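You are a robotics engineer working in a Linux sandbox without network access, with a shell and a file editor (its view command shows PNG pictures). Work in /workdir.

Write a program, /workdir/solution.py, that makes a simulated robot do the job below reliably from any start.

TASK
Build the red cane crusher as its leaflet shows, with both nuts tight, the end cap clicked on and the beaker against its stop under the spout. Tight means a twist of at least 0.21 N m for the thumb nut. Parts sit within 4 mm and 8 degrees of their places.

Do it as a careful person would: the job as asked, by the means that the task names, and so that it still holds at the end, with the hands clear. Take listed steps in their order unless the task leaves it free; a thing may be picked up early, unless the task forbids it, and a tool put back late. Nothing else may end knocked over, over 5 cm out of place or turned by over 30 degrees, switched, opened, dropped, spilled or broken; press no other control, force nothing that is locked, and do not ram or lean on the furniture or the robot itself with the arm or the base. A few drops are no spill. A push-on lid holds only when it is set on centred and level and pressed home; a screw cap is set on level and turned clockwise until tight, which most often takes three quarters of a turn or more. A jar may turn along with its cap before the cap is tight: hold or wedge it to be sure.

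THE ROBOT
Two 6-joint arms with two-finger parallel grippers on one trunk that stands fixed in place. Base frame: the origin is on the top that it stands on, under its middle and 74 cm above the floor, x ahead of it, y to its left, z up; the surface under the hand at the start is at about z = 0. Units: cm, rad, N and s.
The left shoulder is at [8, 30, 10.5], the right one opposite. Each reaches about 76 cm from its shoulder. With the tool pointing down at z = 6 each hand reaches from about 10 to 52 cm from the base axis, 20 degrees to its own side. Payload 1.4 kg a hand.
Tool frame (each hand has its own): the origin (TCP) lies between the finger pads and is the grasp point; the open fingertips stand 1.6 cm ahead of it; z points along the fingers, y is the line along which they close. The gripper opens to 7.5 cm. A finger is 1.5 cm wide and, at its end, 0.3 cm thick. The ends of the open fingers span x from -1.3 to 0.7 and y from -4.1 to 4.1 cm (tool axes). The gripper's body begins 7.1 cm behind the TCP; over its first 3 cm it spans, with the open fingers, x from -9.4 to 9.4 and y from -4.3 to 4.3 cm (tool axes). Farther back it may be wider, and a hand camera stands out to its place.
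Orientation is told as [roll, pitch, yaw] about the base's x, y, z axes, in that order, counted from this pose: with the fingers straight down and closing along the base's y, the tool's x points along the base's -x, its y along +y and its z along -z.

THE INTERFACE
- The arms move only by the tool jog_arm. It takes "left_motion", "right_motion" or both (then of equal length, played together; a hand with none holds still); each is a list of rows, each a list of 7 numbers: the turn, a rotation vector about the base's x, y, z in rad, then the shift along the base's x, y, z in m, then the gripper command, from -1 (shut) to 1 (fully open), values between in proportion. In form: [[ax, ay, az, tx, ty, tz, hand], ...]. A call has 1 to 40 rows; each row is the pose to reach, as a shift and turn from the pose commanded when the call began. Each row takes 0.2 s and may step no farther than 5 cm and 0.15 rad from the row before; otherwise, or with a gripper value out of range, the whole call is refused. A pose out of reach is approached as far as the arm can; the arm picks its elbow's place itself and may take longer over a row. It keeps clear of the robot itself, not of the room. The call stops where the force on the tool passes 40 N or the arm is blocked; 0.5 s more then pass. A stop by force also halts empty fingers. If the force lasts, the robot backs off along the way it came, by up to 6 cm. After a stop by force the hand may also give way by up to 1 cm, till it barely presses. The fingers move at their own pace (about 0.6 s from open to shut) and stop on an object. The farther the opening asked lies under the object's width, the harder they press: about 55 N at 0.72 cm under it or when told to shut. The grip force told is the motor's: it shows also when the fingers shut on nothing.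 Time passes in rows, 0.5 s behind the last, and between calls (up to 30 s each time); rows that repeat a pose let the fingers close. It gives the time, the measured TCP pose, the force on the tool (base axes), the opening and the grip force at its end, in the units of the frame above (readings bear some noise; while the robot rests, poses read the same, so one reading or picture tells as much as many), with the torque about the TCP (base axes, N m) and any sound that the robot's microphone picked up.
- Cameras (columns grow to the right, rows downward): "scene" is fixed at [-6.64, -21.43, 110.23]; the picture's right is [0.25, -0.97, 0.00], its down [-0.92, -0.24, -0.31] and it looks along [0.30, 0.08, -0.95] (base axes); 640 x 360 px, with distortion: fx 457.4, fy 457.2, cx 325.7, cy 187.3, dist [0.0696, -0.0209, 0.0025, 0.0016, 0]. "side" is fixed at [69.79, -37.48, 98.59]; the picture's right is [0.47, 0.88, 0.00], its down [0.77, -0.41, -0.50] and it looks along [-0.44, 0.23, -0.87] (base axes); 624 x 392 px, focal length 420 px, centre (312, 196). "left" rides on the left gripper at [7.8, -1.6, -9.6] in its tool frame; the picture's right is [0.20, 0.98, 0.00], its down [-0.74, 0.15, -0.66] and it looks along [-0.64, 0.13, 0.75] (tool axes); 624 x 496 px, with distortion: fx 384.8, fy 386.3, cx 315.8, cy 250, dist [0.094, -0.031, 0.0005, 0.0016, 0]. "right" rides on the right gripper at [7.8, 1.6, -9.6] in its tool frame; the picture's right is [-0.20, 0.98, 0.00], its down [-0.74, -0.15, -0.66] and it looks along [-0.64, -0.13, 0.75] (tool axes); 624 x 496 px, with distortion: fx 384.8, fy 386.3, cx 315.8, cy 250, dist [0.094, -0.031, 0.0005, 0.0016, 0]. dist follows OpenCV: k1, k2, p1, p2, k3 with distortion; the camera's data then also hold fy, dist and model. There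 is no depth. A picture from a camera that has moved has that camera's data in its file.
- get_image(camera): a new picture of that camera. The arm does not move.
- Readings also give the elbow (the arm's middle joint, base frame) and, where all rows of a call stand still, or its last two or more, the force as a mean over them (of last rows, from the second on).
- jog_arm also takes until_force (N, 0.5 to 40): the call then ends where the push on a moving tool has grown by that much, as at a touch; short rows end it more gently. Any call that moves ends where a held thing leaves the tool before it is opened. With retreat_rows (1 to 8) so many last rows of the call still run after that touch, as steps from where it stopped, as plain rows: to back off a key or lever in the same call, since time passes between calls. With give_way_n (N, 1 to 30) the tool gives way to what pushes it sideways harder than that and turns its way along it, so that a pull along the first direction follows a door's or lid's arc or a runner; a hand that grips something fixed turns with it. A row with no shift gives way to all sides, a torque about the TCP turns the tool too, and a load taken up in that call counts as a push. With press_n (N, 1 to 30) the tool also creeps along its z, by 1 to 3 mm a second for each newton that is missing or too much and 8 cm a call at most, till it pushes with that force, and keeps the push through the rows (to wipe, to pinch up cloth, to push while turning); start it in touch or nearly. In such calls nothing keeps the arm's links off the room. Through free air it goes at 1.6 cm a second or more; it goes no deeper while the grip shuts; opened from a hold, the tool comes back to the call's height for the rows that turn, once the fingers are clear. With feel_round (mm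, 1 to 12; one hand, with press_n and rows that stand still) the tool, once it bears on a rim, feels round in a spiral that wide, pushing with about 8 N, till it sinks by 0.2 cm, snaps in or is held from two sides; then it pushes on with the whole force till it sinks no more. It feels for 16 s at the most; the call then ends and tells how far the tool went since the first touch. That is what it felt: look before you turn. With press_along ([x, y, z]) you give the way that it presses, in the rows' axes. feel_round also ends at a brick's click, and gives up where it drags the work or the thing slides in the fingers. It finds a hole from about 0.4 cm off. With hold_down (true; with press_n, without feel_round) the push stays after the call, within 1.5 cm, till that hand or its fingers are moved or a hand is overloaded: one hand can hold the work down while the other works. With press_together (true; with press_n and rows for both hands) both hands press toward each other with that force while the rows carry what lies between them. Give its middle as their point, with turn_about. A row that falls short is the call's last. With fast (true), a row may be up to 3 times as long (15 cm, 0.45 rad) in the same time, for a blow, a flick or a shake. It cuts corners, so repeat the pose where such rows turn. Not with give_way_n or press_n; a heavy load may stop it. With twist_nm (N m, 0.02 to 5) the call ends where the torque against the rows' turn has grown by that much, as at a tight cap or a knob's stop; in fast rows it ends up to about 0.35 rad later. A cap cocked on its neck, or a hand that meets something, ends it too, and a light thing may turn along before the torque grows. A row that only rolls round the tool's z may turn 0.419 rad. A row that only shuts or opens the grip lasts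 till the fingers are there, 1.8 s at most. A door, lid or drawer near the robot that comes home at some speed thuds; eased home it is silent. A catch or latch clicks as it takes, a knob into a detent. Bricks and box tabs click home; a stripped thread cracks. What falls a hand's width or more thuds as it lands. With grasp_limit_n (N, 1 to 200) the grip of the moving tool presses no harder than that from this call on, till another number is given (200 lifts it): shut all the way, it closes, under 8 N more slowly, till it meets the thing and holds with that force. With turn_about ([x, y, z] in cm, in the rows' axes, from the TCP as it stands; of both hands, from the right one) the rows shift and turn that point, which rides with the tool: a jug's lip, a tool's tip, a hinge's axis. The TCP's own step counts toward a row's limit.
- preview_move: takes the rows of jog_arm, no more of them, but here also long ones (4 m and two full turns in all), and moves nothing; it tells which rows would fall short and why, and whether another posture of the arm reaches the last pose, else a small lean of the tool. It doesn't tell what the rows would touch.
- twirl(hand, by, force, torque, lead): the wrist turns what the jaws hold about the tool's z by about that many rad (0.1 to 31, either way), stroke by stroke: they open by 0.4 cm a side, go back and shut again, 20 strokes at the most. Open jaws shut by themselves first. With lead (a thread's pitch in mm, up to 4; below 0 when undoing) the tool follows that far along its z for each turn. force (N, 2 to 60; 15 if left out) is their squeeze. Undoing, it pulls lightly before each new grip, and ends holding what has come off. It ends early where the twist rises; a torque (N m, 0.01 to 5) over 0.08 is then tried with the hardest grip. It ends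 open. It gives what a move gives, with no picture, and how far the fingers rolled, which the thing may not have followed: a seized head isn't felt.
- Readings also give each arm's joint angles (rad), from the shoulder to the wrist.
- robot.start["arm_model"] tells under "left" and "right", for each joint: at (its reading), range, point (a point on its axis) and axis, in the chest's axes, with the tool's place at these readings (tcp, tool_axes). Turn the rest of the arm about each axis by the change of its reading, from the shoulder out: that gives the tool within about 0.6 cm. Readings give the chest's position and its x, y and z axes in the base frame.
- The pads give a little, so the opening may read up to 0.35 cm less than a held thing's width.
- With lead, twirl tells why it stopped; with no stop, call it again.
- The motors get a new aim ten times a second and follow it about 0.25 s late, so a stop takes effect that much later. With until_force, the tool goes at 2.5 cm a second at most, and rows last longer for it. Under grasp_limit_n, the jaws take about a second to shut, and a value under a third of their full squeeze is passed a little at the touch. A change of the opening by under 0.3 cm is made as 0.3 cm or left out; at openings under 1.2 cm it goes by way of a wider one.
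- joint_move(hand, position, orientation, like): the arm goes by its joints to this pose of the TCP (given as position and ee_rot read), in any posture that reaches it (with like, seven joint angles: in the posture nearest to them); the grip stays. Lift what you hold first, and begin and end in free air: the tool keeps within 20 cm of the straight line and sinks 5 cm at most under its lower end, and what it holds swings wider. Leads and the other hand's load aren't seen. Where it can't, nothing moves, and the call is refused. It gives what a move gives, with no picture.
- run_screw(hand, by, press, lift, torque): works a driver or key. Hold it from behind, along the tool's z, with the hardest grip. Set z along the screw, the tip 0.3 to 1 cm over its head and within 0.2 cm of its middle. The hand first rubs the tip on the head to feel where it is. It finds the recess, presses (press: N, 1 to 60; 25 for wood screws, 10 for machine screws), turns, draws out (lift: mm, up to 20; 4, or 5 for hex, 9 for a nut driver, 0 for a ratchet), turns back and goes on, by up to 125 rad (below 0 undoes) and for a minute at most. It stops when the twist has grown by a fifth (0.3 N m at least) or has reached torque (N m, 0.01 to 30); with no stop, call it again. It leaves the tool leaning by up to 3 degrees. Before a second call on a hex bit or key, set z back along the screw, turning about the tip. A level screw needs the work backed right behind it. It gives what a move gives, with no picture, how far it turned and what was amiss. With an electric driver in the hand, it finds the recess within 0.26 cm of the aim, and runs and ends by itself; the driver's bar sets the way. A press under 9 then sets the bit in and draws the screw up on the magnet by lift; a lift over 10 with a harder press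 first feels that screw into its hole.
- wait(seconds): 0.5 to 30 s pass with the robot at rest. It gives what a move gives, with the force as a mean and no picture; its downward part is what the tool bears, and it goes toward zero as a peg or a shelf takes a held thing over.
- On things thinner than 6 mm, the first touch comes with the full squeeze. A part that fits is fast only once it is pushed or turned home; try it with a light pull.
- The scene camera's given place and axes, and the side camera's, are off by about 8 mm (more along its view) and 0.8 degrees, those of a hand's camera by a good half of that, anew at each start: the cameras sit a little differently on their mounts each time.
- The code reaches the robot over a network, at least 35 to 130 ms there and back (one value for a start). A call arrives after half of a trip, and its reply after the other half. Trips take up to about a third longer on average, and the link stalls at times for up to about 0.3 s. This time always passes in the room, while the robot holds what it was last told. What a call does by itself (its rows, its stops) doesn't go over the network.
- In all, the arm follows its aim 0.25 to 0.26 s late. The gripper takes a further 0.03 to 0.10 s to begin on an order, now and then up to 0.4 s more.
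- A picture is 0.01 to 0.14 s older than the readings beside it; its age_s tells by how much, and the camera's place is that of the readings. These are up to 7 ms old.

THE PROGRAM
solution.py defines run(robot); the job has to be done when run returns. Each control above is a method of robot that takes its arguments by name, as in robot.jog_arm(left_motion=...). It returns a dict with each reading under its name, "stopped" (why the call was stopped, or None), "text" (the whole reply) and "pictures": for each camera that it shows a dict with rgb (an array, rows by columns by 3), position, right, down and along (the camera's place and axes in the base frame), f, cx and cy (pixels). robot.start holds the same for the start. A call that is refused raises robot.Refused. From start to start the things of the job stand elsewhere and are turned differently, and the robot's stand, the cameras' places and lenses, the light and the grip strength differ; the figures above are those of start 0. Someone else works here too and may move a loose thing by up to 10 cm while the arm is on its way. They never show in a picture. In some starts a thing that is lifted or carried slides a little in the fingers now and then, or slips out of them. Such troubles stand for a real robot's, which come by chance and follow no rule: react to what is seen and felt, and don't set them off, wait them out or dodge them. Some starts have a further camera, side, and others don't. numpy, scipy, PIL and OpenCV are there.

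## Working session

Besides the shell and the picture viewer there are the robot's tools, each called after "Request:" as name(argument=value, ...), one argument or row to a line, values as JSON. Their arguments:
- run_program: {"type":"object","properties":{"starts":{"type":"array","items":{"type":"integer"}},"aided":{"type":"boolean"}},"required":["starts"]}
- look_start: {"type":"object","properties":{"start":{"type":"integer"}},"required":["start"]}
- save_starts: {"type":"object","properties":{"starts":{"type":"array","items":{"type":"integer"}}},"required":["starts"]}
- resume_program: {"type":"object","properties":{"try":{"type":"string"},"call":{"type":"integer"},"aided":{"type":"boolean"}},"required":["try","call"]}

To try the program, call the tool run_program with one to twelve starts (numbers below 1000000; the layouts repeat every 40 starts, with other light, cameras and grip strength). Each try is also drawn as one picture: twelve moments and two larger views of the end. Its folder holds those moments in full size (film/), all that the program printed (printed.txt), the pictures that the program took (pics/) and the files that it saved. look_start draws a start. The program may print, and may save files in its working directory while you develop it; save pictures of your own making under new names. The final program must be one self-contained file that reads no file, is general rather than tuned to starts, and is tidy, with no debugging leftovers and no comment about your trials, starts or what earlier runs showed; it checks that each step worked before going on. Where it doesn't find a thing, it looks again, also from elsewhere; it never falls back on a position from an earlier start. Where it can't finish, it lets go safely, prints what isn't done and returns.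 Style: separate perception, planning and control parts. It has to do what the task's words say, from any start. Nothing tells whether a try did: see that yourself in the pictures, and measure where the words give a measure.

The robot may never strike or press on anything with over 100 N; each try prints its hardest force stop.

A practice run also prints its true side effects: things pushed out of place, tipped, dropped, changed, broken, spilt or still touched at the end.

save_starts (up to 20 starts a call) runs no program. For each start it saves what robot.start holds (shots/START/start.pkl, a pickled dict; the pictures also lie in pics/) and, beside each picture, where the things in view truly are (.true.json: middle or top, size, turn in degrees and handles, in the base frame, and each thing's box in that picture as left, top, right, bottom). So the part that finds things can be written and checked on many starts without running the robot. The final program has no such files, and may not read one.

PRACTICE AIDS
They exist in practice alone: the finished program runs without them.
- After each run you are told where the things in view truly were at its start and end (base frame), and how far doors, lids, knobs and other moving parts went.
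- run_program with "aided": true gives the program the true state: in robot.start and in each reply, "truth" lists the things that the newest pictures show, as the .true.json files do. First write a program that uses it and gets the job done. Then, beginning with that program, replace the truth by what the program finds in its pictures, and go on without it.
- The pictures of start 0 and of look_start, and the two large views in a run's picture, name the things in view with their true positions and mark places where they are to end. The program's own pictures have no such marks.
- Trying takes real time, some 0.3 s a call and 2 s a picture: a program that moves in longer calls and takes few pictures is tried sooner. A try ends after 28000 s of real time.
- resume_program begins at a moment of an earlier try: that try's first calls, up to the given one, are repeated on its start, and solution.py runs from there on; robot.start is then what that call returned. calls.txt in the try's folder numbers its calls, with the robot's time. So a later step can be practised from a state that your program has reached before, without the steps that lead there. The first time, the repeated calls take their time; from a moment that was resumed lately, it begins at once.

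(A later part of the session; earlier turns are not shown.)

View /workdir/tmp/a.png

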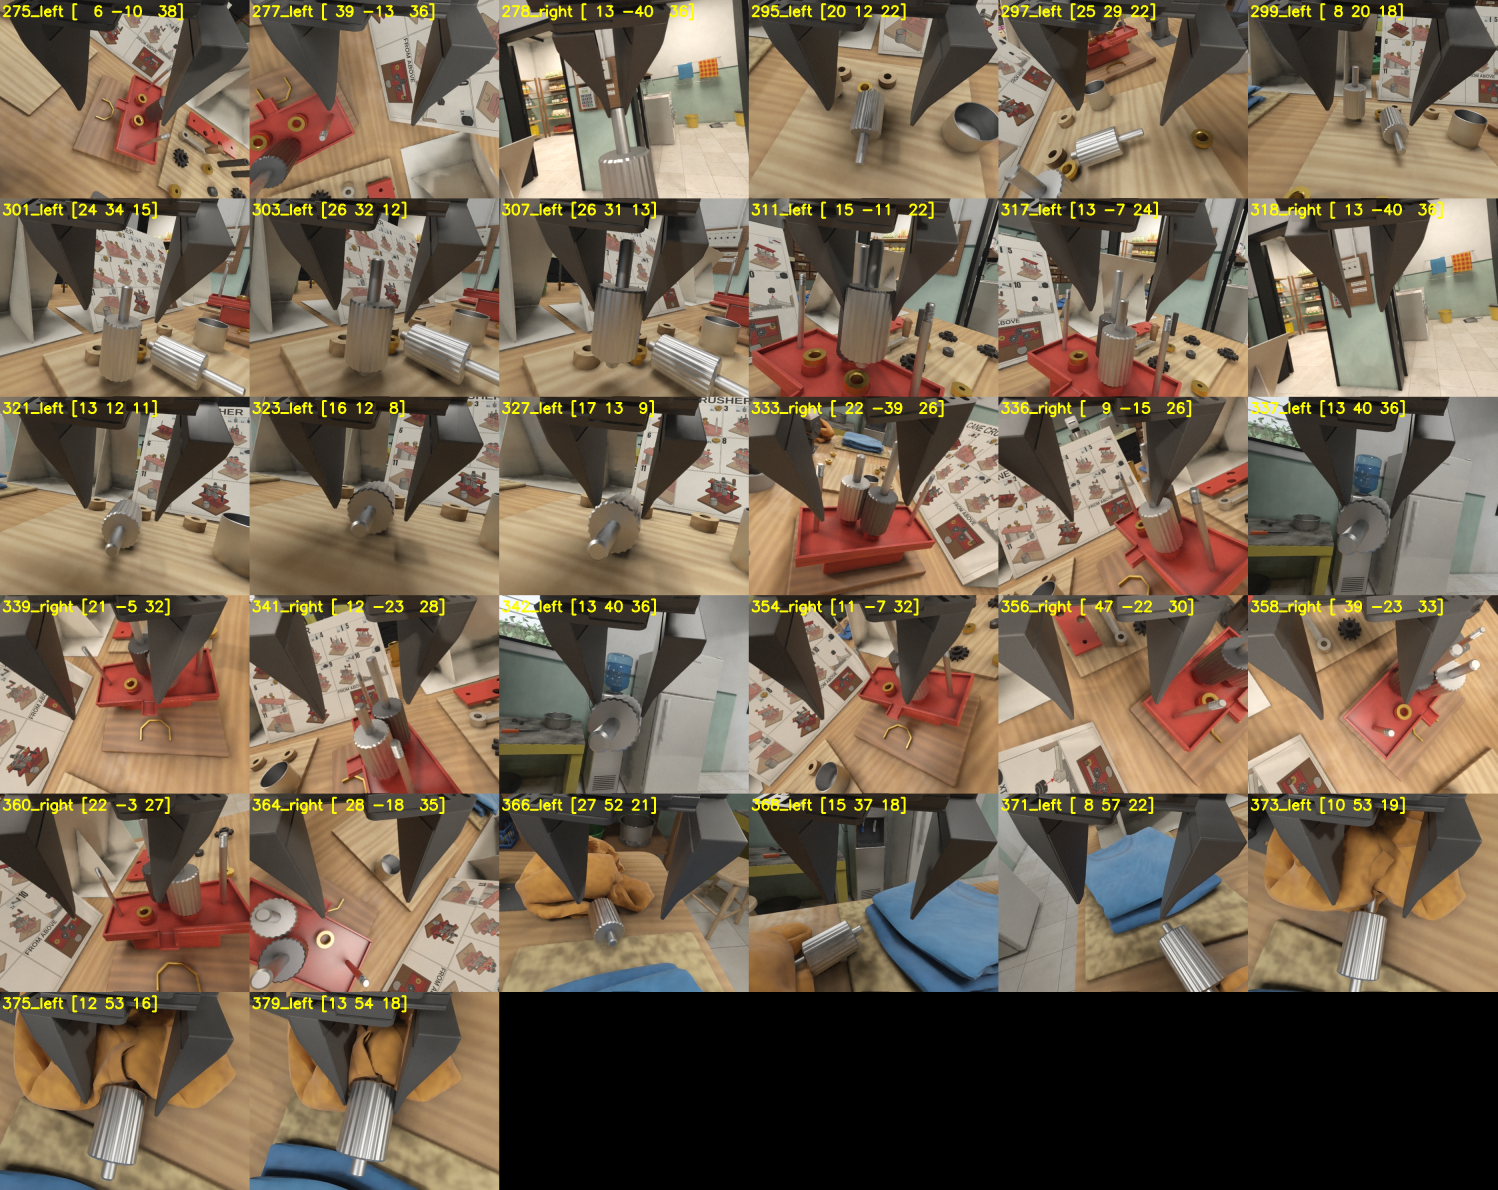

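```bash
cd /workdir && cat src/h_plan.py
```

```text
LEANS = np.arange(-180, 180, 7.5) * DEG
SLOPE = 0.04
LEG_EFFORT = 3.0
GRAZE = 0.3


@functools.cache
def holds_for(kind, grip):
    """The tool's poses in a part's frame for a grip, by lean and by turn about its axis, and which of them keep the
    rest of the hand off the part."""
    down = np.c_[np.sin(LEANS), 0 * LEANS, np.cos(LEANS)]
    contact = np.tile([np.interp(grip.depth, (0, 1), (-0.3, 0.15)), 0, grip.depth], (len(LEANS), 1))
    if grip.past:
        ahead = down * np.sign(down[:, 2:]) * (np.abs(down[:, 2:]) > 0.2)
        farthest = (([[0.75, 0, FINGER_TIP], [-0.35, 0, FINGER_TIP]] - contact[0]) @ ahead.T).max(0)
        contact += ahead * (farthest - np.where(down[:, 2] > 0, *grip.past))[:, None]
    leaning = pose(axes=rot_about(Y, -LEANS) @ TOOL_DOWN) @ pose(-contact)
    holds = pose(grip.point) @ spin(np.arange(grip.turns) * 2 * np.pi / grip.turns) @ leaning[:, None]
    balls = np.r_[hand_balls("left", grip.width + 0.1), hand_balls("right", grip.width + 0.1)]
    points = carry(holds if kind.fold == 1 else holds[:, :1], balls[:, :3])
    gaps = np.min([solid.distance(points) for solid in kind.shape.rough], 0) - balls[:, 3]
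    return holds, np.broadcast_to((gaps > np.where(balls[:, 2] < -6.6, 0.2, 0.0)).all(-1), holds.shape[:2])


def closing_balls(hand, width):
    """The balls of a hand that is about to shut on a width, with those of its fingertips once it has."""
    shut = hand_balls(hand, width)
    return np.r_[hand_balls(hand, min(width + 0.7, FULL_OPENING)), shut[shut[:, 2] > 0]]


def edge_on(kind, holds):
    """The effort that it adds to holds if the hand's camera sees the plate edge on from them."""
    heights = carry(holds, [(7.8, 0, -9.6), (7.8, 0, -14.0)])[..., 2] - 0.4
    return 1.5 * ramp(-np.abs(heights), -3, -1).sum(-1) * (kind is PLATE)


@functools.cache
def passing_efforts(kind):
    """The effort of passing a flat part from each hold of either hand to each hold of the other."""
    balls = hand_balls("left", 0.0)
    balls = np.r_[balls[np.unique(np.round(balls[:, [0, 2]] / 2.2), axis=0, return_index=True)[1]], balls[:3]]
    holds, possible = (np.concatenate([holds_for(kind, grip)[k].reshape(-1, *shape) for grip in kind.grips])
                       for k, shape in enumerate([(4, 4), ()]))
    own = np.repeat([grip.effort / 2 + 1.5 * kind.mass * abs(grip.point[0]) for grip in kind.grips], 2 * len(LEANS))
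    own += edge_on(kind, holds)
    places, gaps = carry(holds[possible], balls[:, :3])[..., ::2], np.zeros((len(holds), len(holds)))
    for row, mine in zip(np.flatnonzero(possible), places):
        apart = cdist(places.reshape(-1, 2), mine).reshape(len(places), len(balls), -1)
        gaps[row, possible] = (apart - balls[:, 3] - balls[:, 3:]).min((1, 2))
    efforts = np.where(gaps > 3.8, LEG_EFFORT + own + own[:, None] + 1.5 * ramp(-gaps, -6, -3.8), np.inf)
    return np.block([[efforts + np.inf, efforts], [efforts, efforts + np.inf]])


def levelled(kind, at):
    """A round part's pose, turned about its axis so that its y is level."""
    return at if kind.fold == 1 else at @ spin(np.arctan2(at[2, 1], at[2, 0]))


def posture_efforts(space, tools, shifts):
    """How awkward it is to take tool poses, each at all the shifts; infinite where it cannot be done."""
    q = np.array([space.arm.joints_for(shifted(tools, shift)) for shift in shifts])
    room = space.arm.room(q).min(0)
    gaps = np.where(room > 0.018, 1.5, -9.0)
    for postures in q:
        free = gaps > -GRAZE
        gaps[free] = np.minimum(gaps[free], space.clearance(postures[free], 1.5, SLOPE))
    stretch = norm((tools[:, :3, 3] - space.arm.foot()[:3, 3])[:, :2]) / 60
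    blind = ramp(tools[:, 2, :3] @ space.arm.mount()[:3, 2], -0.45, 0.0)
    tight = 0.7 * np.exp(-gaps / 0.4) - 30 * np.minimum(gaps, 0)
    failed = sum(4 * np.exp(-(travel_between(q[-1], bad) / 0.4) ** 2) for bad in space.arm.failed_in)
    efforts = 0.08 / np.maximum(room, 0.01) + 0.6 * (1 + tools[:, 2, 2]) + 0.5 * stretch ** 2 + 1.5 * blind
    return np.where(gaps > -GRAZE, efforts + tight + failed, np.inf)


def way_in(scene, seat):
    """The shifts from a seat at which its part is let go, is half way, and waits before the first gate."""
    out = scene.base.frame.at[:3, :3] @ seat.out
    return np.outer((seat.drop, (seat.drop + seat.gates[0]) / 2, seat.gates[0] + 0.8), out)


def way_off(scene, part):
    """The shift that frees a part from where it lies, be that under something or in the way into a seat."""
    base, at = scene.base.frame.at, part.frame.world()
    for seat in SEATS:
        along, across = seat.offset(inverse(base) @ at)
        if seat.kind is part.kind and across < 0.7 and -0.5 < along < seat.gates[0]:
            return base[:3, :3] @ seat.out * (seat.gates[0] + 0.8 - along)
    shifts = np.r_[[0 * Z, 2.5 * Z], 2.5 * heading(np.arange(12) * np.pi / 6) + 1.2 * Z]
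    middles = carry(at, part.kind.balls[:, :3]) + shifts[:, None]
    gaps = np.min([solid.distance(middles) - part.kind.balls[:, 3] for solid in scene.walls()], (0, 2))
    return shifts[1 if gaps[1] > min(gaps[0] - 0.1, 0.3) else 1 + gaps[1:].argmax()]


@dataclass
class Leg:
    """One move of a part by one hand: into its seat, to the other hand for the leg `then`, along the table by the shift
    `drag`, or onto the table, where `rest` holds the poses in which it is let go and in which it then lies."""
    part: Part
    hand: str
    grip: Grip
    hold: np.ndarray
    rest: tuple = None
    effort: float = 0.0
    then: object = None
    drag: np.ndarray = None


class Handling:
    """Plans how a part gets to its seat: by which hand and grip, and where it is set down and gripped anew."""

    def __init__(self, arms, scene, part):
        self.scene, self.part, self.kind = scene, part, part.kind
        self.solids, self.start = scene.solids([part]), levelled(part.kind, part.frame.world())
        self.arms, self.spaces = arms, {}
        for hand, grip in itertools.product(HANDS, self.kind.grips):
            self.spaces[hand, grip] = self.space(hand, closing_balls(hand, grip.width))

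    def space(self, hand, riding):
        """What a hand has to keep clear of, with the upper part of the other arm as it stands when parked."""
        upper = carry(self.arms[OTHER[hand]].frames(PARK)[1], LINK_BALLS[1][:4, :3])
        return Space(self.arms[hand], riding, self.solids, (upper, LINK_BALLS[1][:4, 3] - 2.4))

    def efforts(self, at, shifts):
        """For each hand and grip, the effort of each hold on the part in a pose, and when shifted from there."""
        found = {}
        for (hand, grip), space in self.spaces.items():
            holds, possible = holds_for(self.kind, grip)
            tools = at @ holds
            ends = carry(tools, [[9, 0, -10.7], [-9.4, 0, -7]])[..., 2]
            possible = possible & (ends.min(-1) > 1) & (tools[..., 2, 2] < 0.2) & (np.abs(tools[..., 2, 1]) < 0.5)
            lever = np.cross(carry(at, self.kind.centre) - carry(at, grip.point), Z)
            strain = 0.098 * self.kind.mass * np.abs(tools[..., :3, 1] @ lever)
            swing = 15 * strain + 8 * ramp(strain, 0.06, 0.11) * (self.kind is not PLATE)
            found[hand, grip] = np.where(possible, grip.effort / 2 + swing + edge_on(self.kind, holds), np.inf)
            found[hand, grip][possible] += posture_efforts(space, tools[possible], shifts)
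        return found

    def _merged(self, efforts):
        """Efforts in one row; a round part's holds that differ only by their turn count as one."""
        return np.concatenate([each.ravel() if self.kind.fold == 1 else each.min(1) for each in efforts.values()])

    def _with_leeway(self, efforts):
        """Efforts that allow for a part which comes to lie a little differently in the fingers."""
        if self.kind.fold != 1:
            turned = ndimage.maximum_filter1d(efforts, 3, 1, mode="wrap")
            efforts = turned if self.kind is GEAR else (efforts + np.minimum(turned, efforts + 6)) / 2
        leant = ndimage.maximum_filter1d(efforts, 3, 0, mode="wrap")
        return (2 * efforts + np.minimum(leant, efforts + 3)) / 3

    def first_leg(self, seat):
        taking = self.efforts(self.start, (0 * Z, way_off(self.scene, self.part)))
        direct = self.efforts(self.scene.base.frame.at @ pose(seat.place), way_in(self.scene, seat))
        direct = self._merged({key: self._with_leeway(each) for key, each in direct.items()})
        take = self._merged(taking)
        if np.isinf(take).all() or np.isinf(direct).all():
            raise Trouble(f"no hand can take the {self.kind.name} " + ("there" if np.isinf(direct).all() else "up"))
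        if self.kind is PLATE:
            return self._passes(taking, direct)
        onward, rests, via = direct, [None], np.zeros(len(direct), int)
        if (take + onward).min() > take.min() + direct.min() + LEG_EFFORT + 1.5:
            rests, puts, takes = zip((None, onward + np.inf, onward + np.inf), *self._rests())
            puts, takes, later = np.array(puts), np.array(takes), direct
            for _ in range(3):
                by_rest = puts + (takes + later).min(1, keepdims=True) + LEG_EFFORT
                later = np.minimum(later, by_rest.min(0))
            via = np.where(by_rest.min(0) < onward, by_rest.argmin(0), 0)
            onward = np.minimum(onward, by_rest.min(0))
        best = int(np.argmin(take + onward))
        if np.isinf(take[best] + onward[best]):
            raise Trouble(f"no way to bring the {self.kind.name} to its seat")
        log("plan", self.kind.name, round(take[best], 1), round(onward[best], 1))
        return self._leg(taking, best, rests[via[best]], take[best] + onward[best])

    def _passes(self, taking, direct):
        """The first of the legs by which the part best goes from hand to hand till it is held as its seat asks."""
        passing, later = passing_efforts(self.kind), [direct]
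        for _ in range(3):
            later.append(np.minimum(direct, (passing + later[-1]).min(1)))
        efforts = self._merged(taking) + later.pop()
        if np.isinf(efforts).all():
            raise Trouble(f"no way to bring the {self.kind.name} to its seat")
        index = efforts.argmin()
        first = last = self._leg(taking, index, None, efforts.min())
        while later and (passing[index] + later[-1]).min() < direct[index]:
            index = (passing[index] + later.pop()).argmin()
            last.then = self._leg(taking, index, None, 0.0)
            last = last.then
        return first

    def _leg(self, taking, best, rest, effort):
        """The leg that begins with the hold at an index of the merged efforts."""
        for (hand, grip), efforts in taking.items():
            if best < (efforts.size if self.kind.fold == 1 else len(efforts)):
                index = np.unravel_index(best, efforts.shape) if self.kind.fold == 1 else (best, efforts[best].argmin())
                hold = inverse(self.part.frame.world()) @ self.start @ holds_for(self.kind, grip)[0][index]
                return Leg(self.part, hand, grip, hold, rest, effort)
            best -= efforts.size if self.kind.fold == 1 else len(efforts)

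    def guiding_leg(self, poses, way=0 * Z):
        """The leg in whose hold the part is best led through poses: with as long a lever as may be, and so that the
        hand draws it along a way rather than shoves it."""
        each = [self.efforts(at, [0 * Z]) for at in poses]
        taking = {(hand, grip): sum(efforts[hand, grip] for efforts in each) + 60 / (1 + abs(grip.point[0]))
                  + 6 * (self.start @ holds_for(self.kind, grip)[0])[..., :3, 2] @ way for hand, grip in self.spaces}
        if np.isinf(self._merged(taking)).all():
            raise Trouble(f"no hand can move the {self.kind.name}")
        return self._leg(taking, self._merged(taking).argmin(), None, 0.0)

    def dragging_leg(self):
        """A leg that draws a lying roll by one of its ends a little way towards the robot."""
        axis, balls = self.start[:3, 2], self.kind.balls
        shift = -4.5 * np.sign(axis[0]) * axis + 0.1 * Z
        middles = carry(self.start, balls[:, :3]) + shift
        free = abs(axis[0]) > 0.5 and all(np.all(solid.distance(middles) > 0.5 * balls[:, 3]) for solid in self.solids)
        taking = {(hand, grip): efforts + (0 if free and grip.width < 2 else np.inf)
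                  for (hand, grip), efforts in self.efforts(self.start, (0 * Z, shift)).items()}
        leg = self._leg(taking, self._merged(taking).argmin(), None, self._merged(taking).min())
        leg.drag = shift
        return leg

    def grabbing_leg(self):
        """A leg that takes a small part across any of its sides, to set it down in the open."""
        yaws, leans, rolls, rises = lattice(np.arange(36) * np.pi / 18, LEANS[15:34], np.linspace(-0.4, 0.4, 5),
                                            (0, 0.3, 0.6)).T
        axes, middle = rot_about(Z, yaws) @ rot_about(Y, leans) @ rot_about(X, rolls) @ TOOL_DOWN, self.part.middle()
        corners, tools = carry(self.start, self.kind.corners), pose(middle - 0.9 * axes[..., 2], axes)
        tools[:, 2, 3] += rises
        widths = 2 * np.abs((corners - middle) @ axes[..., 1].T).max(0)
        legs = []
        for hand in HANDS:
            space = self.space(hand, hand_balls(hand, widths.max() + 0.2))
            efforts = posture_efforts(space, tools, (0 * Z, way_off(self.scene, self.part)))
            efforts += 2 * widths + 4 * rises + 3 * np.abs(rolls) + 20
            k = efforts.argmin()
            grip = Grip(self.kind.shape.middle, widths[k] + 0.1, slack=widths[k] - 1.3)
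            legs.append(Leg(self.part, hand, grip, inverse(self.part.frame.world()) @ tools[k], None, efforts[k]))
        return min(legs, key=lambda leg: leg.effort)

    def _rests(self):
        """The part's rests on the table, each with the efforts to let it go there and to take it up again."""
        for let_go, lying in rests_for(self.scene, self.part):
            falls = not np.allclose(let_go, lying)
            put = self._merged(self.efforts(let_go, [0.1 * Z]))
            take = self._merged(self.efforts(lying, [0.1 * Z])) if falls else put
            yield (let_go, lying), put + 0.3 + 0.5 * falls + 0.3 * (lying[2, 2] < 0.99), take + 0.3


def plan_leg(arms, scene, seat):
    """The first leg of the easiest way to fill a seat."""
    legs, trouble = [], Lost(f"no {seat.kind.name} is to be found")
    for part in sorted(scene.loose(seat.kind),
                       key=lambda each: norm(each.middle() - scene.base.middle()) - 99 * each.frame.at[2, 2]):
        if not any(leg.effort < 4.5 for leg in legs):
            handling = Handling(arms, scene, part)
            try:
                legs.append(handling.first_leg(seat))
            except Trouble as latest:
                trouble = latest
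            if part.kind.shape.size < 3 and all(leg.effort > 20 for leg in legs):
                legs.append(handling.grabbing_leg())
            if part.kind in ROLLS and all(leg.effort > 20 for leg in legs):
                legs.append(handling.dragging_leg())
    if all(np.isinf(leg.effort) for leg in legs):
        raise trouble
    return min(legs, key=lambda leg: leg.effort)


def place_for_base(arms, scene, home):
    """The base's pose; but if no hand could set the beaker under the spout there, one near `home` in which one can."""
    at, others = scene.base.frame.at, scene.solids([scene.base])

    def effort(shift):
        base = Part(BASE, Frame(shifted(at, shift), None))
        parts = [Part(seat.kind, Frame(seat.at(0), None, base.frame), seat) for seat in SEATS]
        handling = Handling(arms, replace(scene, base=base, parts=parts), parts[-1])
        return min(each.min() for each in handling.efforts(handling.start, way_in(scene, SEATS[-1])).values())

    def gap(shift):
        return min((solid.distance(carry(at, BASE.balls[:, :3]) + shift) - BASE.balls[:, 3]).min() for solid in others)

    log("BEAKER EFFORT", effort(0 * Z))
    if effort(0 * Z) < 8:
        return at
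    round_home = (home - at[:3, 3]) * [1, 1, 0] + 3.7 * heading(np.arange(16) * np.pi / 8)
    shifts = [shift for shift in round_home if gap(shift) > min(gap(0 * Z) - 0.1, 0.5)]
    return shifted(at, min([0 * Z] + shifts, key=lambda shift: effort(shift) + effort(0.85 * shift)))


def rests_for(scene, part):
    """Poses in which a part may be let go on the table, each with the pose in which it then lies."""
    kind, tall = part.kind, standing(scene.solids([part]) + GUARDED)
    axis = X if kind.fold == 1 else Y
    for spot in free_spots(scene, tall, 8 if kind.fold == 1 else 5):
        for tilts, angle in itertools.product(kind.puts, np.arange(8) * np.pi / 4):
            if tilts[0] or not angle or kind.fold == 1:
                turns = [rot_about(Z, angle) @ rot_about(axis, tilt * DEG) for tilt in tilts]
                rest = [kind.resting(turn, spot, spot[2] + 0.05) for turn in turns]
                corners = spot + 1.08 * (carry(rest[0], kind.corners) - spot)
                inside = carry(rest[0], kind.balls[:, :3])
                if (min((solid.distance(inside) - kind.balls[:, 3]).min() for solid in tall) > 1.4
                        and (kind.fold != 1 or np.abs(scene.ground(corners) - spot[2]).max() < 0.3)):
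                    yield rest


def topples_for(scene, part, rng):
    """Like the rests, but with the part turned anyhow; those from which it topples least come first."""
    kind, turns = part.kind, Rotation.random(400, rng).as_matrix()
    heights = turns[:, 2] @ kind.centre - (kind.corners @ turns[:, 2].T).min(0)
    spots = free_spots(scene, standing(scene.solids([part]) + GUARDED), 4)
    for turn, spot in zip(turns[np.argsort(heights)], itertools.cycle(spots)):
        if kind is not PLATE or turn[2, 2] > 0.5:
            yield kind.resting(turn, spot, spot[2] + 0.05), kind.resting(rot_about(X, 30 * DEG), spot, spot[2])


def standing(solids):
    """The solids that stand out above the boards."""
    return [solid for solid in solids if solid.at[2, 3] + solid.half @ np.abs(solid.at[2, :3]) > 1.5]


def free_spots(scene, tall, count):
    """Level places on the table with room for a hand round them, well apart from each other."""
    y = scene.base.frame.at[1, 3]
    points = Chart((12, 46), (y - 50, y + 52), 2.0).points(0.0).reshape(-1, 3)
    room = np.min([solid.distance(points + z * Z) for solid in tall for z in (1.5, 7)], 0)
    near = np.array([norm(points[:, :2] - (6, 30 * side)) for side in (1, -1)])
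    merit = np.minimum(room, 11) - 0.25 * np.abs(near - 36).min(0) - 0.1 * np.maximum(near.max(0) - 50, 0)
    spots = []
    for k in np.argsort(-merit):
        if len(spots) < count and room[k] > 3.5 and all(norm(points[k, :2] - spot[:2]) > 11 for spot in spots):
            levels = scene.levels(points[k], 3.2)
            if len(levels) == 1:
                spots.append(np.r_[points[k, :2], levels])
    return spots


def follows(kind, before, after, point):
    """The motion of a part from one pose to another, a round one's turn about its axis left out."""
    if kind.fold == 1:
        return after @ inverse(before)
    start = carry(before, point)
    return shifted(turn_about(start, rot_onto(before[:3, 2], after[:3, 2])), carry(after, point) - start)


def meeting_pose(spaces, holds, rng):
    """A part's pose in free air in which both hands can take their holds on it, and draw back from them."""
    def rooms(poses):
        return np.min([space.arm.room(space.arm.joints_for(poses @ holds[hand])) for hand, space in spaces.items()], 0)

    poses = pose(rng.uniform((18, -28, 10), (42, 28, 38), (60000, 3)), Rotation.random(60000, rng).as_matrix())
    for _ in range(2):
        poses = poses[np.argsort(-rooms(poses))[:400]]
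        poses = np.r_[poses, nudged(poses.repeat(8, 0), rng.normal(0, [0.12] * 3 + [2] * 3, (3200, 6)))]
    poses = rng.permutation(poses[rooms(poses) > 0.15])[:800]
    efforts, q = np.zeros(len(poses)), {}
    for hand, space in spaces.items():
        q[hand] = space.arm.joints_for(poses @ holds[hand])
        efforts += 2 * ramp(-space.clearance(q[hand]), -4, -1.5)
        efforts += sum(posture_efforts(space, poses @ holds[hand] @ pose(-back * Z), [0 * Z]) for back in (0, 5)) / 2
    left, right = (spaces[hand].arm for hand in HANDS)
    for k in np.argsort(efforts)[:40]:
        beside = right.balls(q["right"][k], hand_balls("right", FULL_OPENING))
        if efforts[k] < 12 and Space(left, hand_balls("left", FULL_OPENING), [], beside).clearance(q["left"][k]) > 0.7:
            log("meeting", len(poses), efforts[k], poses[k][:3, 3], poses[k][:3, 2])
            return poses[k]
    raise Trouble("the hands find no place to meet")


def side_views(space, lens, worker, points, eye, screens, present, rng):
    """The postures from which an arm's camera best sees points, across the line of sight from another eye."""
    middle = points.mean(0)
    q = np.r_[[present], view_postures(space, middle[None], (14, 42), rng, 150)]
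    merits = []
    for posture in q:
        picture = imagined(space, lens, posture, worker)
        near = points + 1.2 * unit(picture.eye() - points)
        seen = picture.shows(near, 50, 0.1)
        seen[seen] = unhidden(near[seen], picture.eye(), screens)
        ray = picture.eye() - middle
        across = norm(np.cross(unit(ray), unit(eye - middle))) * ramp(unit(ray)[2], -0.1, 0.3)
        merits.append(seen.mean() ** 2 * (0.2 + across) / max(norm(ray), 18))
    merits[0] *= 1.4 * (space.clearance(present)[0] > 1.5)
    log("side view", np.max(merits) * 18, int(np.argmax(merits)))
    return [q[k] for k in np.argsort(merits)[:-4:-1] if merits[k] > 0.002]


def longest_stroke(space, at):
    """The tool's poses, in clockwise order, of the longest turn that an arm can give a nut; and its effort."""
    holds, possible = holds_for(NUT, NUT.grips[0])
    turns, best = spin(-np.arange(48) * np.pi / 24), (np.inf, None)
    for hold in holds[possible[:, 0] & (np.abs(LEANS) < 1.1), 0]:
        tools = at @ turns @ hold
        efforts = np.tile(posture_efforts(space, tools, [0 * Z, 0.4 * Z]), 2)
        for count in range(3, 18):
            sums = np.convolve(efforts, np.ones(count), "valid")[:48] / count + 25 / count
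            if sums.min() < best[0]:
                best = sums.min(), tools[(sums.argmin() + np.arange(count)) % 48]
    return best


def best_pose(arm, solids, in_tool, opening, poses, shifts):
    """The one of a held part's poses that the arm takes with the least effort, also when shifted from there."""
    space = Space(arm, hand_balls(arm.hand, min(opening + 0.6, FULL_OPENING)), solids)
    for short in (0.0, 0.15, 0.3):
        efforts = posture_efforts(space, poses @ inverse(in_tool), [shifts[0] + short * unit(shifts[-1]), *shifts[1:]])
        if np.isfinite(efforts).any():
            return poses[efforts.argmin()]
    raise Trouble(f"the {arm.hand} hand cannot bring the part there as it holds it")
```

```bash
cd /workdir && nproc && free -g | head -2 && cat src/j_hands.py
```

```text
2
               total        used        free      shared  buff/cache   available
Mem:               3           0           3           0           0           3
FREE = 2.3


class Hands:
    """Moves the hands among the things on the table, and takes and lets go of parts."""

    def __init__(self, robot):
        self.drive, self.rng = Driver(robot), np.random.default_rng(0)
        self.arms, self.scene, self.held = self.drive.arms, Scene(), {}
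        self.unseen, self.floor = [block((43, 90), (-100, 100), (0, 27.5))], 19.0
        self.last_seen = None

    def holds(self, hand):
        """Whether there is something between the fingers."""
        drive = self.drive
        return drive.readings[f"{hand}_grip_force"] > 4 and drive.opening(hand) > drive.asked[hand] + 0.08

    def picture(self, hand):
        picture = self.drive.picture(hand)
        call_roll(self.scene, picture)
        return picture

    def forget(self, part):
        """Takes a part off the scene, to be sought round where it was."""
        self.scene.parts.remove(part)
        self.last_seen = part.kind, part.middle()

    def in_tool(self, hand):
        """The held part's pose in the tool frame."""
        return self.arms[hand].mount() @ self.held[hand].frame.at

    def riding(self, hand, *openings):
        balls = [hand_balls(hand, opening) for opening in openings or [self.drive.opening(hand)]]
        if hand in self.held:
            own = self.held[hand].kind.balls
            balls.append(np.c_[carry(self.in_tool(hand), own[:, :3]), own[:, 3]])
        return np.concatenate(balls)

    def balls(self, hand, q=None):
        return self.arms[hand].balls(self.drive.joints(hand) if q is None else q, self.riding(hand))

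    def space(self, hand, *openings, without=()):
        return Space(self.arms[hand], self.riding(hand, *openings), self.scene.solids(without) + self.unseen,
                     self.balls(OTHER[hand]), self.floor)

    def park(self, hand):
        if travel_between(self.drive.joints(hand), PARK) > 0.1:
            self.go(hand, PARK, tidy=False)

    def make_room(self, hand, postures):
        """Parks the other arm if it stands near any of the postures."""
        near = Space(self.arms[hand], self.riding(hand), [], self.balls(OTHER[hand]), floor=-99)
        alone = Space(self.arms[hand], self.riding(hand), [], floor=-99)
        if np.any(near.clearance(postures, 3.0) < alone.clearance(postures, 3.0) - 0.01):
            self.park(OTHER[hand])

    def go(self, hand, goal, opening=None, tidy=True):
        """Takes an arm to a posture, clear of everything; the fingers change their opening in free air."""
        drive, start = self.drive, self.drive.joints(hand)
        if tidy:
            self.make_room(hand, start + (goal - start) * np.linspace(0.2, 1, 9)[:, None])
        openings = [drive.opening(hand)] + [opening] * (opening is not None)
        space, wide = self.space(hand), self.space(hand, *openings)
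        unfound = {kind for kind in self.scene.missing() if kind.shape.size > 3}
        laden = hand in self.held and travel_between(start, goal) > 0.6 and unfound <= {self.held[hand].kind}
        if not laden and wide.line_is_free(start, goal, np.clip(wide.clearance([start, goal]).min() - 0.05, 0.8, FREE)):
            drive.follow(hand, [start, goal], opening=opening)
            return
        out = space.way_out(start, 1.0, self.rng)
        out += wide.way_out(out[-1], FREE, self.rng)[1:]
        into = wide.way_out(goal, FREE, self.rng)[::-1]
        try:
            between = laden and wide.low_way(out[-1], into[0], self.rng) or wide.path(out[-1], into[0], self.rng)
        except Trouble:
            if not tidy:
                raise
            self.park(OTHER[hand])
            between = self.space(hand, *openings).path(out[-1], into[0], self.rng)
        drive.follow(hand, out, 7.0)
        drive.follow(hand, between, 14.0 if drive.load[hand] > 0.1 else 20.0, opening)
        drive.follow(hand, into, 7.0)

    def withdraw(self, hand, gap=1.5):
        self.drive.follow(hand, self.space(hand).way_out(self.drive.joints(hand), gap, self.rng), 7.0)

    def approach(self, hand, part, grip, grasp):
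        """The opening, and the step back from a grasp, with which the fingers best get round a part."""
        arm, best = self.arms[hand], (-np.inf,)
        up = unit(Z - grasp[:3, 1] * grasp[2, 1])
        backs = [rot_about(grasp[:3, 1], turn) @ unit(share * up - (1 - share) * grasp[:3, 2]) * length
                 for share, turn in ((0, 0), (0.5, 0), (1, 0), (0, 0.5), (0, -0.5)) for length in (5.0, 3.5, 2.5)]
        steps = np.array([0, 0.15, 0.3, 0.5, 0.75, 1])[:, None, None] * backs
        q = arm.joints_for(shifted(grasp, steps)).reshape(-1, 6)
        for more in (2.0, 1.3, 0.8, 0.5):
            opening = min(grip.width + more, FULL_OPENING)
            space = Space(arm, hand_balls(hand, opening), self.scene.solids())
            gaps = space.clearance(q, 1.5, SLOPE).reshape(6, -1)
            merits = 3 * np.minimum(gaps.min(0), 0.6) + np.minimum(gaps, 0.9).mean(0) + gaps[-1] + 0.1 * norm(backs)
            merits += 0.1 * more - 0.01 * np.arange(len(backs))
            if merits.max() > best[0]:
                best = merits.max(), gaps[:, merits.argmax()].min(), opening, backs[merits.argmax()]
        if best[1] < -GRAZE - 0.1:
            raise Trouble(f"no room for the fingers round the {part.kind.name}")
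        return best[2:]

    def pinch(self, hand, part, grip):
        """Shuts the fingers on a part. Tells by how much they then stand wider than the grip's width."""
        self.drive.fingers(hand, max(grip.width - grip.slack - (0.45 if part.kind is BEAKER else 1.0), 0))
        log("closed", part.kind.name, round(self.drive.opening(hand) - grip.width, 2), self.drive.readings[f"{hand}_grip_force"])
        return self.drive.opening(hand) - grip.width

    def take_over(self, hand, part, grip):
        """Checks that the fingers have got a part, which from then on rides with the hand's camera."""
        drive, kind = self.drive, part.kind
        if not -0.45 - grip.slack < drive.opening(hand) - grip.width < 0.2:
            drive.fingers(hand, min(max(grip.width, drive.opening(hand)) + 1.0, FULL_OPENING))
            raise Missed(f"the fingers did not get the {kind.name}")
        held = inverse(drive.tool(hand)) @ part.frame.world()
        point, axis = carry(held, grip.point), held[:3, 2]
        square = rot_onto(axis, axis if grip.slack else unit(axis * [1, 0, 1]))
        held = shifted(turn_about(point, square) @ held, -point[1] * Y)
        mount = self.arms[hand].mount()
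        turn = np.kron(np.eye(2), mount[:3, :3])
        cov = doubt(np.array([0.7, 2, 0.7]) * DEG, (0.12, 0.05, 0.12))
        cov[:3, :3] += np.outer(axis, axis) * (4 * DEG) ** 2 * (kind.fold > 0)
        part.frame = Frame(inverse(mount) @ held, turn.T @ cov @ turn, Frame(drive.tool(hand) @ mount, None))
        self.scene.parts.remove(part)
        self.held[hand] = part

    def let_go(self, hand, more=0.7):
        """Opens the fingers a little; the part stays where it is."""
        part, at = self.held[hand], self.drive.tool(hand) @ self.in_tool(hand)
        self.drive.relax(hand)
        self.drive.fingers(hand, min(self.drive.opening(hand) + 0.1 + more, FULL_OPENING))
        del self.held[hand]
        part.loosen(at)
        self.scene.parts.append(part)
        return part
```

```bash
cd /workdir && cat src/k_work.py
```

```text
class Worker(Scout):
    """Takes parts up and sets them down, guided by the hands' cameras. `tried` is the hand that last set about such a
    thing, with its posture."""
    tried = None

    def sighted(self, part, picture, span, lying):
        """Corrects the pose of a part, lying or in the air, by a fresh picture. Tells whether that shows it."""
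        fit, frame = find_nearby(part, picture, self.scene.screens([part]), span, lying)
        moved = carry(frame.at, part.kind.shape.middle) - part.middle()
        log("sighted", part.kind.name, moved, fit)
        if fit > np.interp(norm(moved), (0.4, 0.9), (0.12, 0.42)):
            part.frame = frame
        return part.frame is frame

    def close_on(self, leg, alone=True):
        """Shuts a hand on a part in a leg's hold. Unless it is `alone`, the other arm has to stay where it is."""
        part, hand, drive = leg.part, leg.hand, self.drive
        grasp = part.frame.world() @ leg.hold
        self.tried = hand, self.arms[hand].joints_for(grasp)
        opening, back = self.approach(hand, part, leg.grip, grasp)
        self.go(hand, self.arms[hand].joints_for(shifted(grasp, back)), opening, alone)
        for share, span in ((0.3, 1.0), (0.0, 0.3)):
            before = part.frame.world()
            if not (self.sighted(part, self.picture(hand), span, alone) or part.seat or not alone):
                raise Missed(f"the {part.kind.name} is not where it was")
            grasp = follows(part.kind, before, part.frame.world(), leg.grip.point) @ grasp
            drive.reach(hand, shifted(grasp, share * back))
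            if share and drive.force(hand) > 16:
                raise Trouble(f"the hand meets something on its way to the {part.kind.name}")
        log("at grasp", step_between(drive.tool(hand), grasp)[3:])
        if self.pinch(hand, part, leg.grip) > 0.2 and leg.grip.past:
            drive.fingers(hand, max(opening, drive.opening(hand) + 0.5))
            axis = part.frame.world()[:3, 2]
            drive.reach(hand, shifted(grasp, -0.25 * axis * np.sign(axis @ grasp[:3, 2])))
            self.pinch(hand, part, leg.grip)

    def take(self, leg, alone=True):
        self.close_on(leg, alone)
        self.take_over(leg.hand, leg.part, leg.grip)

    def pick(self, leg):
        shift = way_off(self.scene, leg.part) if leg.drag is None else leg.drag
        try:
            self.take(leg)
        except Missed:
            self.withdraw(leg.hand)
            self.forget(leg.part)
            raise
        self.drive.load[leg.hand] = leg.part.kind.mass
        self.drive.reach(leg.hand, shifted(self.drive.tool(leg.hand), shift))

    def hand_over(self, leg):
        """Passes a held part to the other hand, which takes it in a leg's hold."""
        drive, part, taker, giver = self.drive, leg.part, leg.hand, OTHER[leg.hand]
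        self.check_hold(giver)
        holds = {giver: inverse(self.in_tool(giver)), taker: leg.hold}
        spaces = {hand: Space(self.arms[hand], self.riding(hand), self.scene.solids()) for hand in HANDS}
        self.go(giver, self.arms[giver].joints_for(meeting_pose(spaces, holds, self.rng) @ holds[giver]))
        self.check_hold(giver)
        at, riding = drive.tool(giver) @ self.in_tool(giver), self.held.pop(giver).frame
        part.loosen(at)
        self.scene.parts.append(part)
        try:
            self.take(leg, False)
        except Trouble:
            with contextlib.suppress(Trouble):
                self.withdraw(taker)
            self.scene.parts.remove(part)
            part.frame, self.held[giver] = riding, part
            raise
        drive.load[taker] = part.kind.mass
        drive.relax(giver)
        drive.fingers(giver, FULL_OPENING)
        drive.reach(giver, drive.tool(giver) @ pose(-5 * Z))
        self.park(giver)

    def check_hold(self, hand, least=0.14):
        """Finds the held part's pose in the fingers; returns the picture that told it."""
        part = self.held[hand]
        if not self.holds(hand):
            raise Trouble(f"the {part.kind.name} has slipped from the fingers")
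        picture = self.picture(hand)
        if find_in_hand(part, [picture], self.arms[hand].mount()) < least:
            raise Trouble(f"the {part.kind.name} has shifted in the fingers")
        return picture

    def put(self, hand, rests):
        """Sets the held part down on the table, in the first of the rests that the hand can take it to."""
        drive, arm, kind = self.drive, self.arms[hand], self.held[hand].kind
        self.check_hold(hand, -1.0)
        turns = {0: np.arange(0, 360, 5), 1: np.zeros(1), 12: np.arange(15, 360, 30)}[kind.fold] * DEG
        for let_go, lying in rests:
            with contextlib.suppress(Trouble):
                at = best_pose(arm, self.scene.solids(), self.in_tool(hand), drive.opening(hand) + 0.9,
                               let_go @ spin(turns), (0.1 * Z, 2.5 * Z))
                break
        else:
            raise Trouble(f"no place to set the {kind.name} down")
        tool = at @ inverse(self.in_tool(hand))
        self.tried = hand, arm.joints_for(tool)
        self.go(hand, arm.joints_for(shifted(tool, 2.5 * Z)))
        drive.reach(hand, shifted(tool, -0.25 * Z), 3.0)
        log("put", step_between(tool, drive.tool(hand))[3:])
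        part = self.let_go(hand, 1.4)
        drive.play(hand, [drive.wish[hand]] * 4)
        part.frame.at = lying @ inverse(let_go) @ at if kind.fold else lying
        self.withdraw(hand)
        if not np.allclose(let_go, lying):
            self.forget(part)

    def put_aside(self, hand):
        part = self.held[hand]
        self.put(hand, itertools.chain(rests_for(self.scene, part), topples_for(self.scene, part, self.rng)))


class Fitting:
    """Brings the part that a hand holds into its seat, while the other hand's camera watches."""

    def __init__(self, worker, hand, seat):
        self.worker, self.hand, self.seat = worker, hand, seat
        self.drive, self.scene, self.arm, self.part = worker.drive, worker.scene, worker.arms[hand], worker.held[hand]
        self.out = self.scene.base.frame.at[:3, :3] @ seat.out
        self.seated, self.watched = None, False
        self.places = (np.array([(x, 0, 0) for x, _ in STUDS]) if seat.kind is PLATE
                       else 0.7 * heading(np.arange(4) * np.pi / 2))

    def mesh_turn(self, at):
        """The least turn with which a gear in a pose meshes with the gear on the long shaft."""
        mate = next((part for part in self.scene.parts if part.kind is GEAR and part.seat
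                     and part.seat.shaft is ROLL_SEATS[0]), None)
        if mate is None or self.seat.kind is not GEAR:
            return 0.0
        between = np.arctan2(*(at[:3, 3] - mate.middle())[1::-1])
        return wrap(2 * between - yaw_of(mate.frame.world()) - yaw_of(at) + np.pi / 12, np.pi / 6)

    def posture(self, distance):
        return self.arm.joints_for(shifted(self.seated, distance * self.out))

    def arrive(self):
        """Takes the part to where it waits before the first gate, and the other camera to a view of it."""
        worker, hand, seat = self.worker, self.hand, self.seat
        worker.check_hold(hand)
        turns = np.zeros(1) if seat.kind.fold == 1 else np.arange(96) * np.pi / 48
        poses = self.scene.base.frame.at @ pose(seat.place) @ spin(turns)
        poses = poses @ spin(np.array([self.mesh_turn(at) for at in poses]))
        at = best_pose(self.arm, self.scene.solids(), worker.in_tool(hand), self.drive.opening(hand), poses,
                       way_in(self.scene, seat))
        self.seated = at @ inverse(worker.in_tool(hand))
        worker.tried = hand, self.posture(seat.gates[0])
        waiting = np.array([self.posture(seat.gates[0] + more) for more in (0.8, 1.1, 1.4, 1.7)])
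        merits = worker.space(hand).clearance(waiting, 0.8) + 0.02 * np.arange(4) * (self.arm.room(waiting) > 0.04)
        worker.go(hand, waiting[merits.argmax()])
        self.watch(at)

    def watch(self, at):
        worker, hand, other, seat = self.worker, self.hand, OTHER[self.hand], self.seat
        postures = [self.drive.joints(hand), self.posture(seat.gates[0] / 2), self.posture(seat.drop)]
        middles, radii = (np.concatenate(each) for each in zip(*[worker.balls(hand, q) for q in postures]))
        space = Space(worker.arms[other], hand_balls(other, FULL_OPENING), self.scene.solids(), (middles, radii))
        points = np.concatenate([carry(at, self.places) + (gate + more) * self.out
                                 for gate, more in ((seat.gates[0], 0.8), (seat.gates[0], 0.0), (seat.gates[-1], 0.0))])
        eye = carry(self.drive.tool(hand), self.arm.mount()[:3, 3])
        for q in side_views(space, self.drive.lenses[other], self.drive.balls(hand), points, eye, self.scene.screens(),
                            self.drive.joints(other), worker.rng):
            with contextlib.suppress(Trouble):
                if travel_between(q, self.drive.joints(other)) > 0.02:
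                    worker.go(other, q, FULL_OPENING, tidy=False)
                self.watched = True
                return
        worker.make_room(hand, postures)

    def measure(self, gate):
        """Finds in fresh pictures the tool's pose, as the arm's model has it, in which the part is seated. Tells how
        far the hindmost of the part's places has still to go."""
        part, seat, base = self.part, self.seat, self.scene.base
        pictures = [self.worker.check_hold(self.hand)]
        if self.watched:
            pictures.append(self.worker.picture(OTHER[self.hand]))
        modelled, found = pictures[0].frame.at, find_crusher(self.scene, pictures, part)
        if found[base][0] < 0.3:
            raise Trouble("the crusher is not where it was")
        if self.watched and found[part][0] < 0.55:
            find_in_hand(part, pictures, self.arm.mount(), self.scene.screens())
            find_crusher(self.scene, pictures, part)
        into_model = modelled @ inverse(pictures[0].frame.at)
        goal = base.frame.at @ pose(seat.place)
        if seat.shaft and gate == seat.gates[0]:
            top = carry(self.scene.fitted(seat.shaft).frame.world(), (seat.place[2] + gate - seat.shaft.place[2]) * Z)
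            goal = shifted(goal, (top - goal[:3, 3]) * [1, 1, 0])
        log("off", (at := inverse(goal) @ part.frame.world())[:3, 3], "tilt", at[:2, 2] / DEG, "yaw", yaw_of(at) / DEG)
        move = follows(part.kind, part.frame.world(), goal, (0, 0, 0))
        move = turn_about(goal[:3, 3], rot_about(Z, self.mesh_turn(move @ part.frame.world()))) @ move
        self.seated = into_model @ move @ inverse(into_model) @ self.drive.tool(self.hand)
        places = carry(part.frame.world(), self.places)
        log("to go", (places - carry(move, places)) @ self.out)
        return np.max((places - carry(move, places)) @ self.out)

    def offset(self):
        """How far the part has still to go along its way, and its shift across the way."""
        origin = self.worker.in_tool(self.hand)[:3, 3]
        offset = carry(self.drive.tool(self.hand), origin) - carry(self.seated, origin)
        return offset @ self.out, offset - (offset @ self.out) * self.out

    def slide(self, distance):
        """Moves the part on to a distance from its seat, a short way at a time, till something stops it."""
        while True:
            aim = max(distance, self.offset()[0] - 1.8)
            self.drive.reach(self.hand, shifted(self.seated, aim * self.out), 3.5)
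            log("slide", aim, *self.offset(), self.drive.readings[self.hand + "_ft_force"])
            if aim == distance or self.offset()[0] > aim + 1.0:
                return

    def run_up(self, gate):
        """The distance from the seat at which the hand best sets out for a gate."""
        distances = gate + np.array((0.3, 0.6, 0.9, 1.2) if gate == self.seat.gates[0] else (0.3, 0.6))
        postures = np.array([self.posture(distance) for distance in distances])
        space = Space(self.arm, hand_balls(self.hand, self.drive.opening(self.hand)), self.scene.solids())
        merits = space.clearance(postures, 0.2) + 0.05 * distances * (self.arm.room(postures) > 0.02)
        return distances[merits.argmax()]

    def peck(self, gate, distance, aside):
        """Draws the part back from a gate and moves it on to a distance from its seat, shifted aside."""
        drive, hand = self.drive, self.hand
        up = drive.line(hand, shifted(self.seated, aside + self.run_up(gate) * self.out), step=0.7)
        down = drive.line(hand, shifted(self.seated, aside + distance * self.out), self.arm.tool(up[-1]), 0.5)
        drive.play(hand, [*up, up[-1], *down])

    def enter(self, gate):
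        """Gets the part past one of its seat's gates. After a miss it aims anew, and then a little round about."""
        drive, hand, seat, aside = self.drive, self.hand, self.seat, np.zeros(3)
        low = max(gate - 0.7, seat.drop - 0.2)
        if gate != seat.gates[0]:
            self.slide(gate + 0.5)
        for misses in range(7):
            if misses or gate == seat.gates[0] or seat.kind in (GEAR, PLATE):
                self.measure(gate)
            if misses:
                self.peck(gate, gate + 0.3, 0 * Z)
                aside = 0.15 * (misses > 1) * np.cross(heading(2.5 * misses), self.out) - 0.7 * self.offset()[1]
            self.peck(gate, low, aside)
            if gate - 0.35 <= self.offset()[0] < gate - 0.05:
                drive.reach(hand, shifted(self.seated, aside + (low - 0.35) * self.out), 2.5)
            log("peck", gate, *self.offset(), drive.readings[hand + "_ft_force"], drive.opening(hand))
            if self.offset()[0] < gate - 0.35:
                plain = not misses and norm(self.offset()[1]) < 0.35 and (seat.kind, gate) != (PLATE, seat.gates[-1])
                if plain or self.measure(gate) < gate - 0.15 and norm(self.offset()[1]) < 0.6:
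                    return
            drive.reach(hand, shifted(drive.tool(hand), max(gate + 0.4 - self.offset()[0], 0.2) * self.out), 3.5)
        raise Trouble(f"the {seat.kind.name} does not go in")

    def insert(self):
        """Brings the part into its seat and lets it go. If it does not go in, it is drawn back."""
        worker, seat = self.worker, self.seat
        self.arrive()
        self.drive.sounds.clear()
        try:
            for gate in seat.gates:
                self.enter(gate)
            self.slide(seat.drop - 0.25)
            if seat.kind is CAP and not self.drive.snapped():
                self.press()
            elif seat.kind is PLATE:
                self.settle()
            elif seat.kind in ROLLS and self.offset()[0] > 0.5:
                raise Trouble(f"the {seat.kind.name} does not sink into its bush")
        except Trouble as trouble:
            log("  in fitting:", trouble)
            if worker.holds(self.hand):
                self.drive.push[self.hand] = np.zeros(3)
                self.drive.reach(self.hand, shifted(self.seated, (seat.gates[0] + 0.8) * self.out), 3.5)
                raise
        worker.let_go(self.hand).sit(seat, self.scene.base)
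        worker.withdraw(self.hand)

    def settle(self):
        """Lifts the plate and lowers it again, a few times at most, while it hangs on the studs above the sleeves."""
        for misses in range(4):
            if self.measure(0.0) < 0.42:
                return
            self.peck(0.8, 1.1, 0 * Z)
            self.peck(0.8, -0.25, 0.1 * (misses > 0) * heading(2.5 * misses) - 0.7 * self.offset()[1])
            log("settle", *self.offset(), self.drive.readings[self.hand + "_ft_force"])

    def press(self):
        """Pushes the part home, harder and harder, till it snaps, the arm is at its limit or the fingers slip."""
        drive, hand = self.drive, self.hand
        for force in range(6, 52, 3):
            before = self.offset()[0]
            drive.push[hand] = -force * self.out
            stopped = drive.play(hand, [self.posture(0.0)] * 3)
            log("press", force, *self.offset(), drive.readings[hand + "_ft_force"], drive.sounds)
            if drive.snapped():
                return
            if stopped or self.offset()[0] < before - 0.8 or norm(self.offset()[1]) > 0.6 + 0.03 * force:
                break
        raise Trouble(f"the {self.seat.kind.name} does not snap on")


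class Screwing:
    """Turns a thumb nut down its stud, stroke by stroke, with a leaning hand."""
    OPEN, TWIST = 4.1, 0.42

    def __init__(self, worker, nut):
        self.worker, self.drive, self.scene, self.nut = worker, worker.drive, worker.scene, nut
        self.at = self.scene.base.frame.at @ pose((*nut.seat.place[:2], PLATE_TOP + 0.2))
        solids = self.scene.solids([nut])
        plans = {hand: longest_stroke(Space(worker.arms[hand], hand_balls(hand, self.OPEN), solids), self.at)
                 for hand in HANDS}
        self.hand = min(plans, key=lambda hand: plans[hand][0])
        self.tools = plans[self.hand][1]
        if self.tools is None:
            raise Trouble("no hand can turn the thumb nut")
        self.arm = worker.arms[self.hand]
        log("stroke", self.hand, 7.5 * (len(self.tools) - 1), np.arccos(-self.tools[0][2, 2]) / DEG, plans[self.hand][0])

    def sight(self):
        """Finds the nut's height over the plate, and sets the stroke about the nut as the hand's camera sees it."""
        picture = self.worker.picture(self.hand)
        modelled, self.nut.frame.cov = picture.frame.at, doubt(np.array([0.5, 0.5, 1]) * DEG, (0.03, 0.03, 0.3))
        find_crusher(self.scene, [picture])
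        at = modelled @ inverse(picture.frame.at) @ self.scene.base.frame.at
        shift = carry(at, (*self.nut.seat.place[:2], PLATE_TOP + 0.2)) - self.at[:3, 3]
        self.at, self.tools = shifted(self.at, shift), shifted(self.tools, shift)
        log("nut", shift, self.nut.frame.at[2, 3] - PLATE_TOP)
        return self.nut.frame.at[2, 3] - PLATE_TOP

    def arrive(self):
        worker, grasp = self.worker, self.tools[len(self.tools) // 2]
        worker.tried = self.hand, self.arm.joints_for(grasp)
        worker.make_room(self.hand, self.arm.joints_for(self.tools))
        back = worker.approach(self.hand, self.nut, NUT.grips[0], grasp)[1]
        worker.go(self.hand, self.arm.joints_for(shifted(grasp, back)), self.OPEN)
        self.sight()
        self.drive.reach(self.hand, self.tools[len(self.tools) // 2])
        self.swing_back()

    def postures(self, step):
        """The stroke's postures, a step of turn apart."""
        turns = -np.arange(0, (len(self.tools) - 1) * np.pi / 24, step)
        return self.arm.joints_for(turn_about(self.at[:3, 3], rot_about(Z, turns)) @ self.tools[0])

    def swing_back(self):
        """Opens the fingers and takes them back to the stroke's start."""
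        self.drive.relax(self.hand)
        self.drive.fingers(self.hand, self.OPEN)
        postures = self.postures(7.5 * DEG)
        self.drive.play(self.hand, postures[travel_between(postures, self.drive.joints(self.hand)).argmin()::-1])

    def grip(self):
        self.drive.fingers(self.hand, 2.0)
        if not 2.4 < self.drive.opening(self.hand) < 3.2:
            self.drive.fingers(self.hand, self.OPEN)
            raise Trouble("the fingers did not get the thumb nut")

    def twist(self):
        return self.drive.readings[f"{self.hand}_moment"][2]

    def run_down(self):
        """Turns the nut till it bears on the plate. Returns the twist that the arm reads when the nut runs free."""
        free, height, turned, stops = [0.05], self.sight(), 0.0, 0
        for _ in range(90):
            self.grip()
            stopped = self.drive.play(self.hand, self.postures((6 if height > 0.25 else 3) * DEG), twist_nm=0.25)
            free += [self.twist()] * (not stopped)
            self.swing_back()
            turned, stops = turned + len(self.tools) * np.pi / 24, stops + 1 if stopped else 0
            if stopped or turned > 2.5 * np.pi:
                before, height, turned = height, self.sight(), 0.0
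                if stopped and height < (0.1 if stops < 3 else 0.33):
                    return np.median(free)
                if not stopped and height > max(before - 0.04, 0.3):
                    break
        if height > THREAD - 0.15:
            self.nut.loosen(self.nut.frame.world())
        raise Trouble("the thumb nut does not run down its stud")

    def tighten(self):
        self.arrive()
        wanted = self.run_down() + self.TWIST
        for _ in range(4):
            self.grip()
            for posture in self.postures(2 * DEG):
                if self.drive.play(self.hand, [posture] * 2) or self.twist() > wanted:
                    break
            twist = self.twist()
            log("twist", twist, wanted)
            self.drive.relax(self.hand)
            self.drive.fingers(self.hand, self.OPEN)
            if twist > wanted:
                self.nut.frame.at, self.nut.frame.cov = pose((*self.nut.seat.place[:2], PLATE_TOP)), doubt(0.01, 0.03)
                return
            self.swing_back()
        raise Trouble("the thumb nut does not get tight")
```

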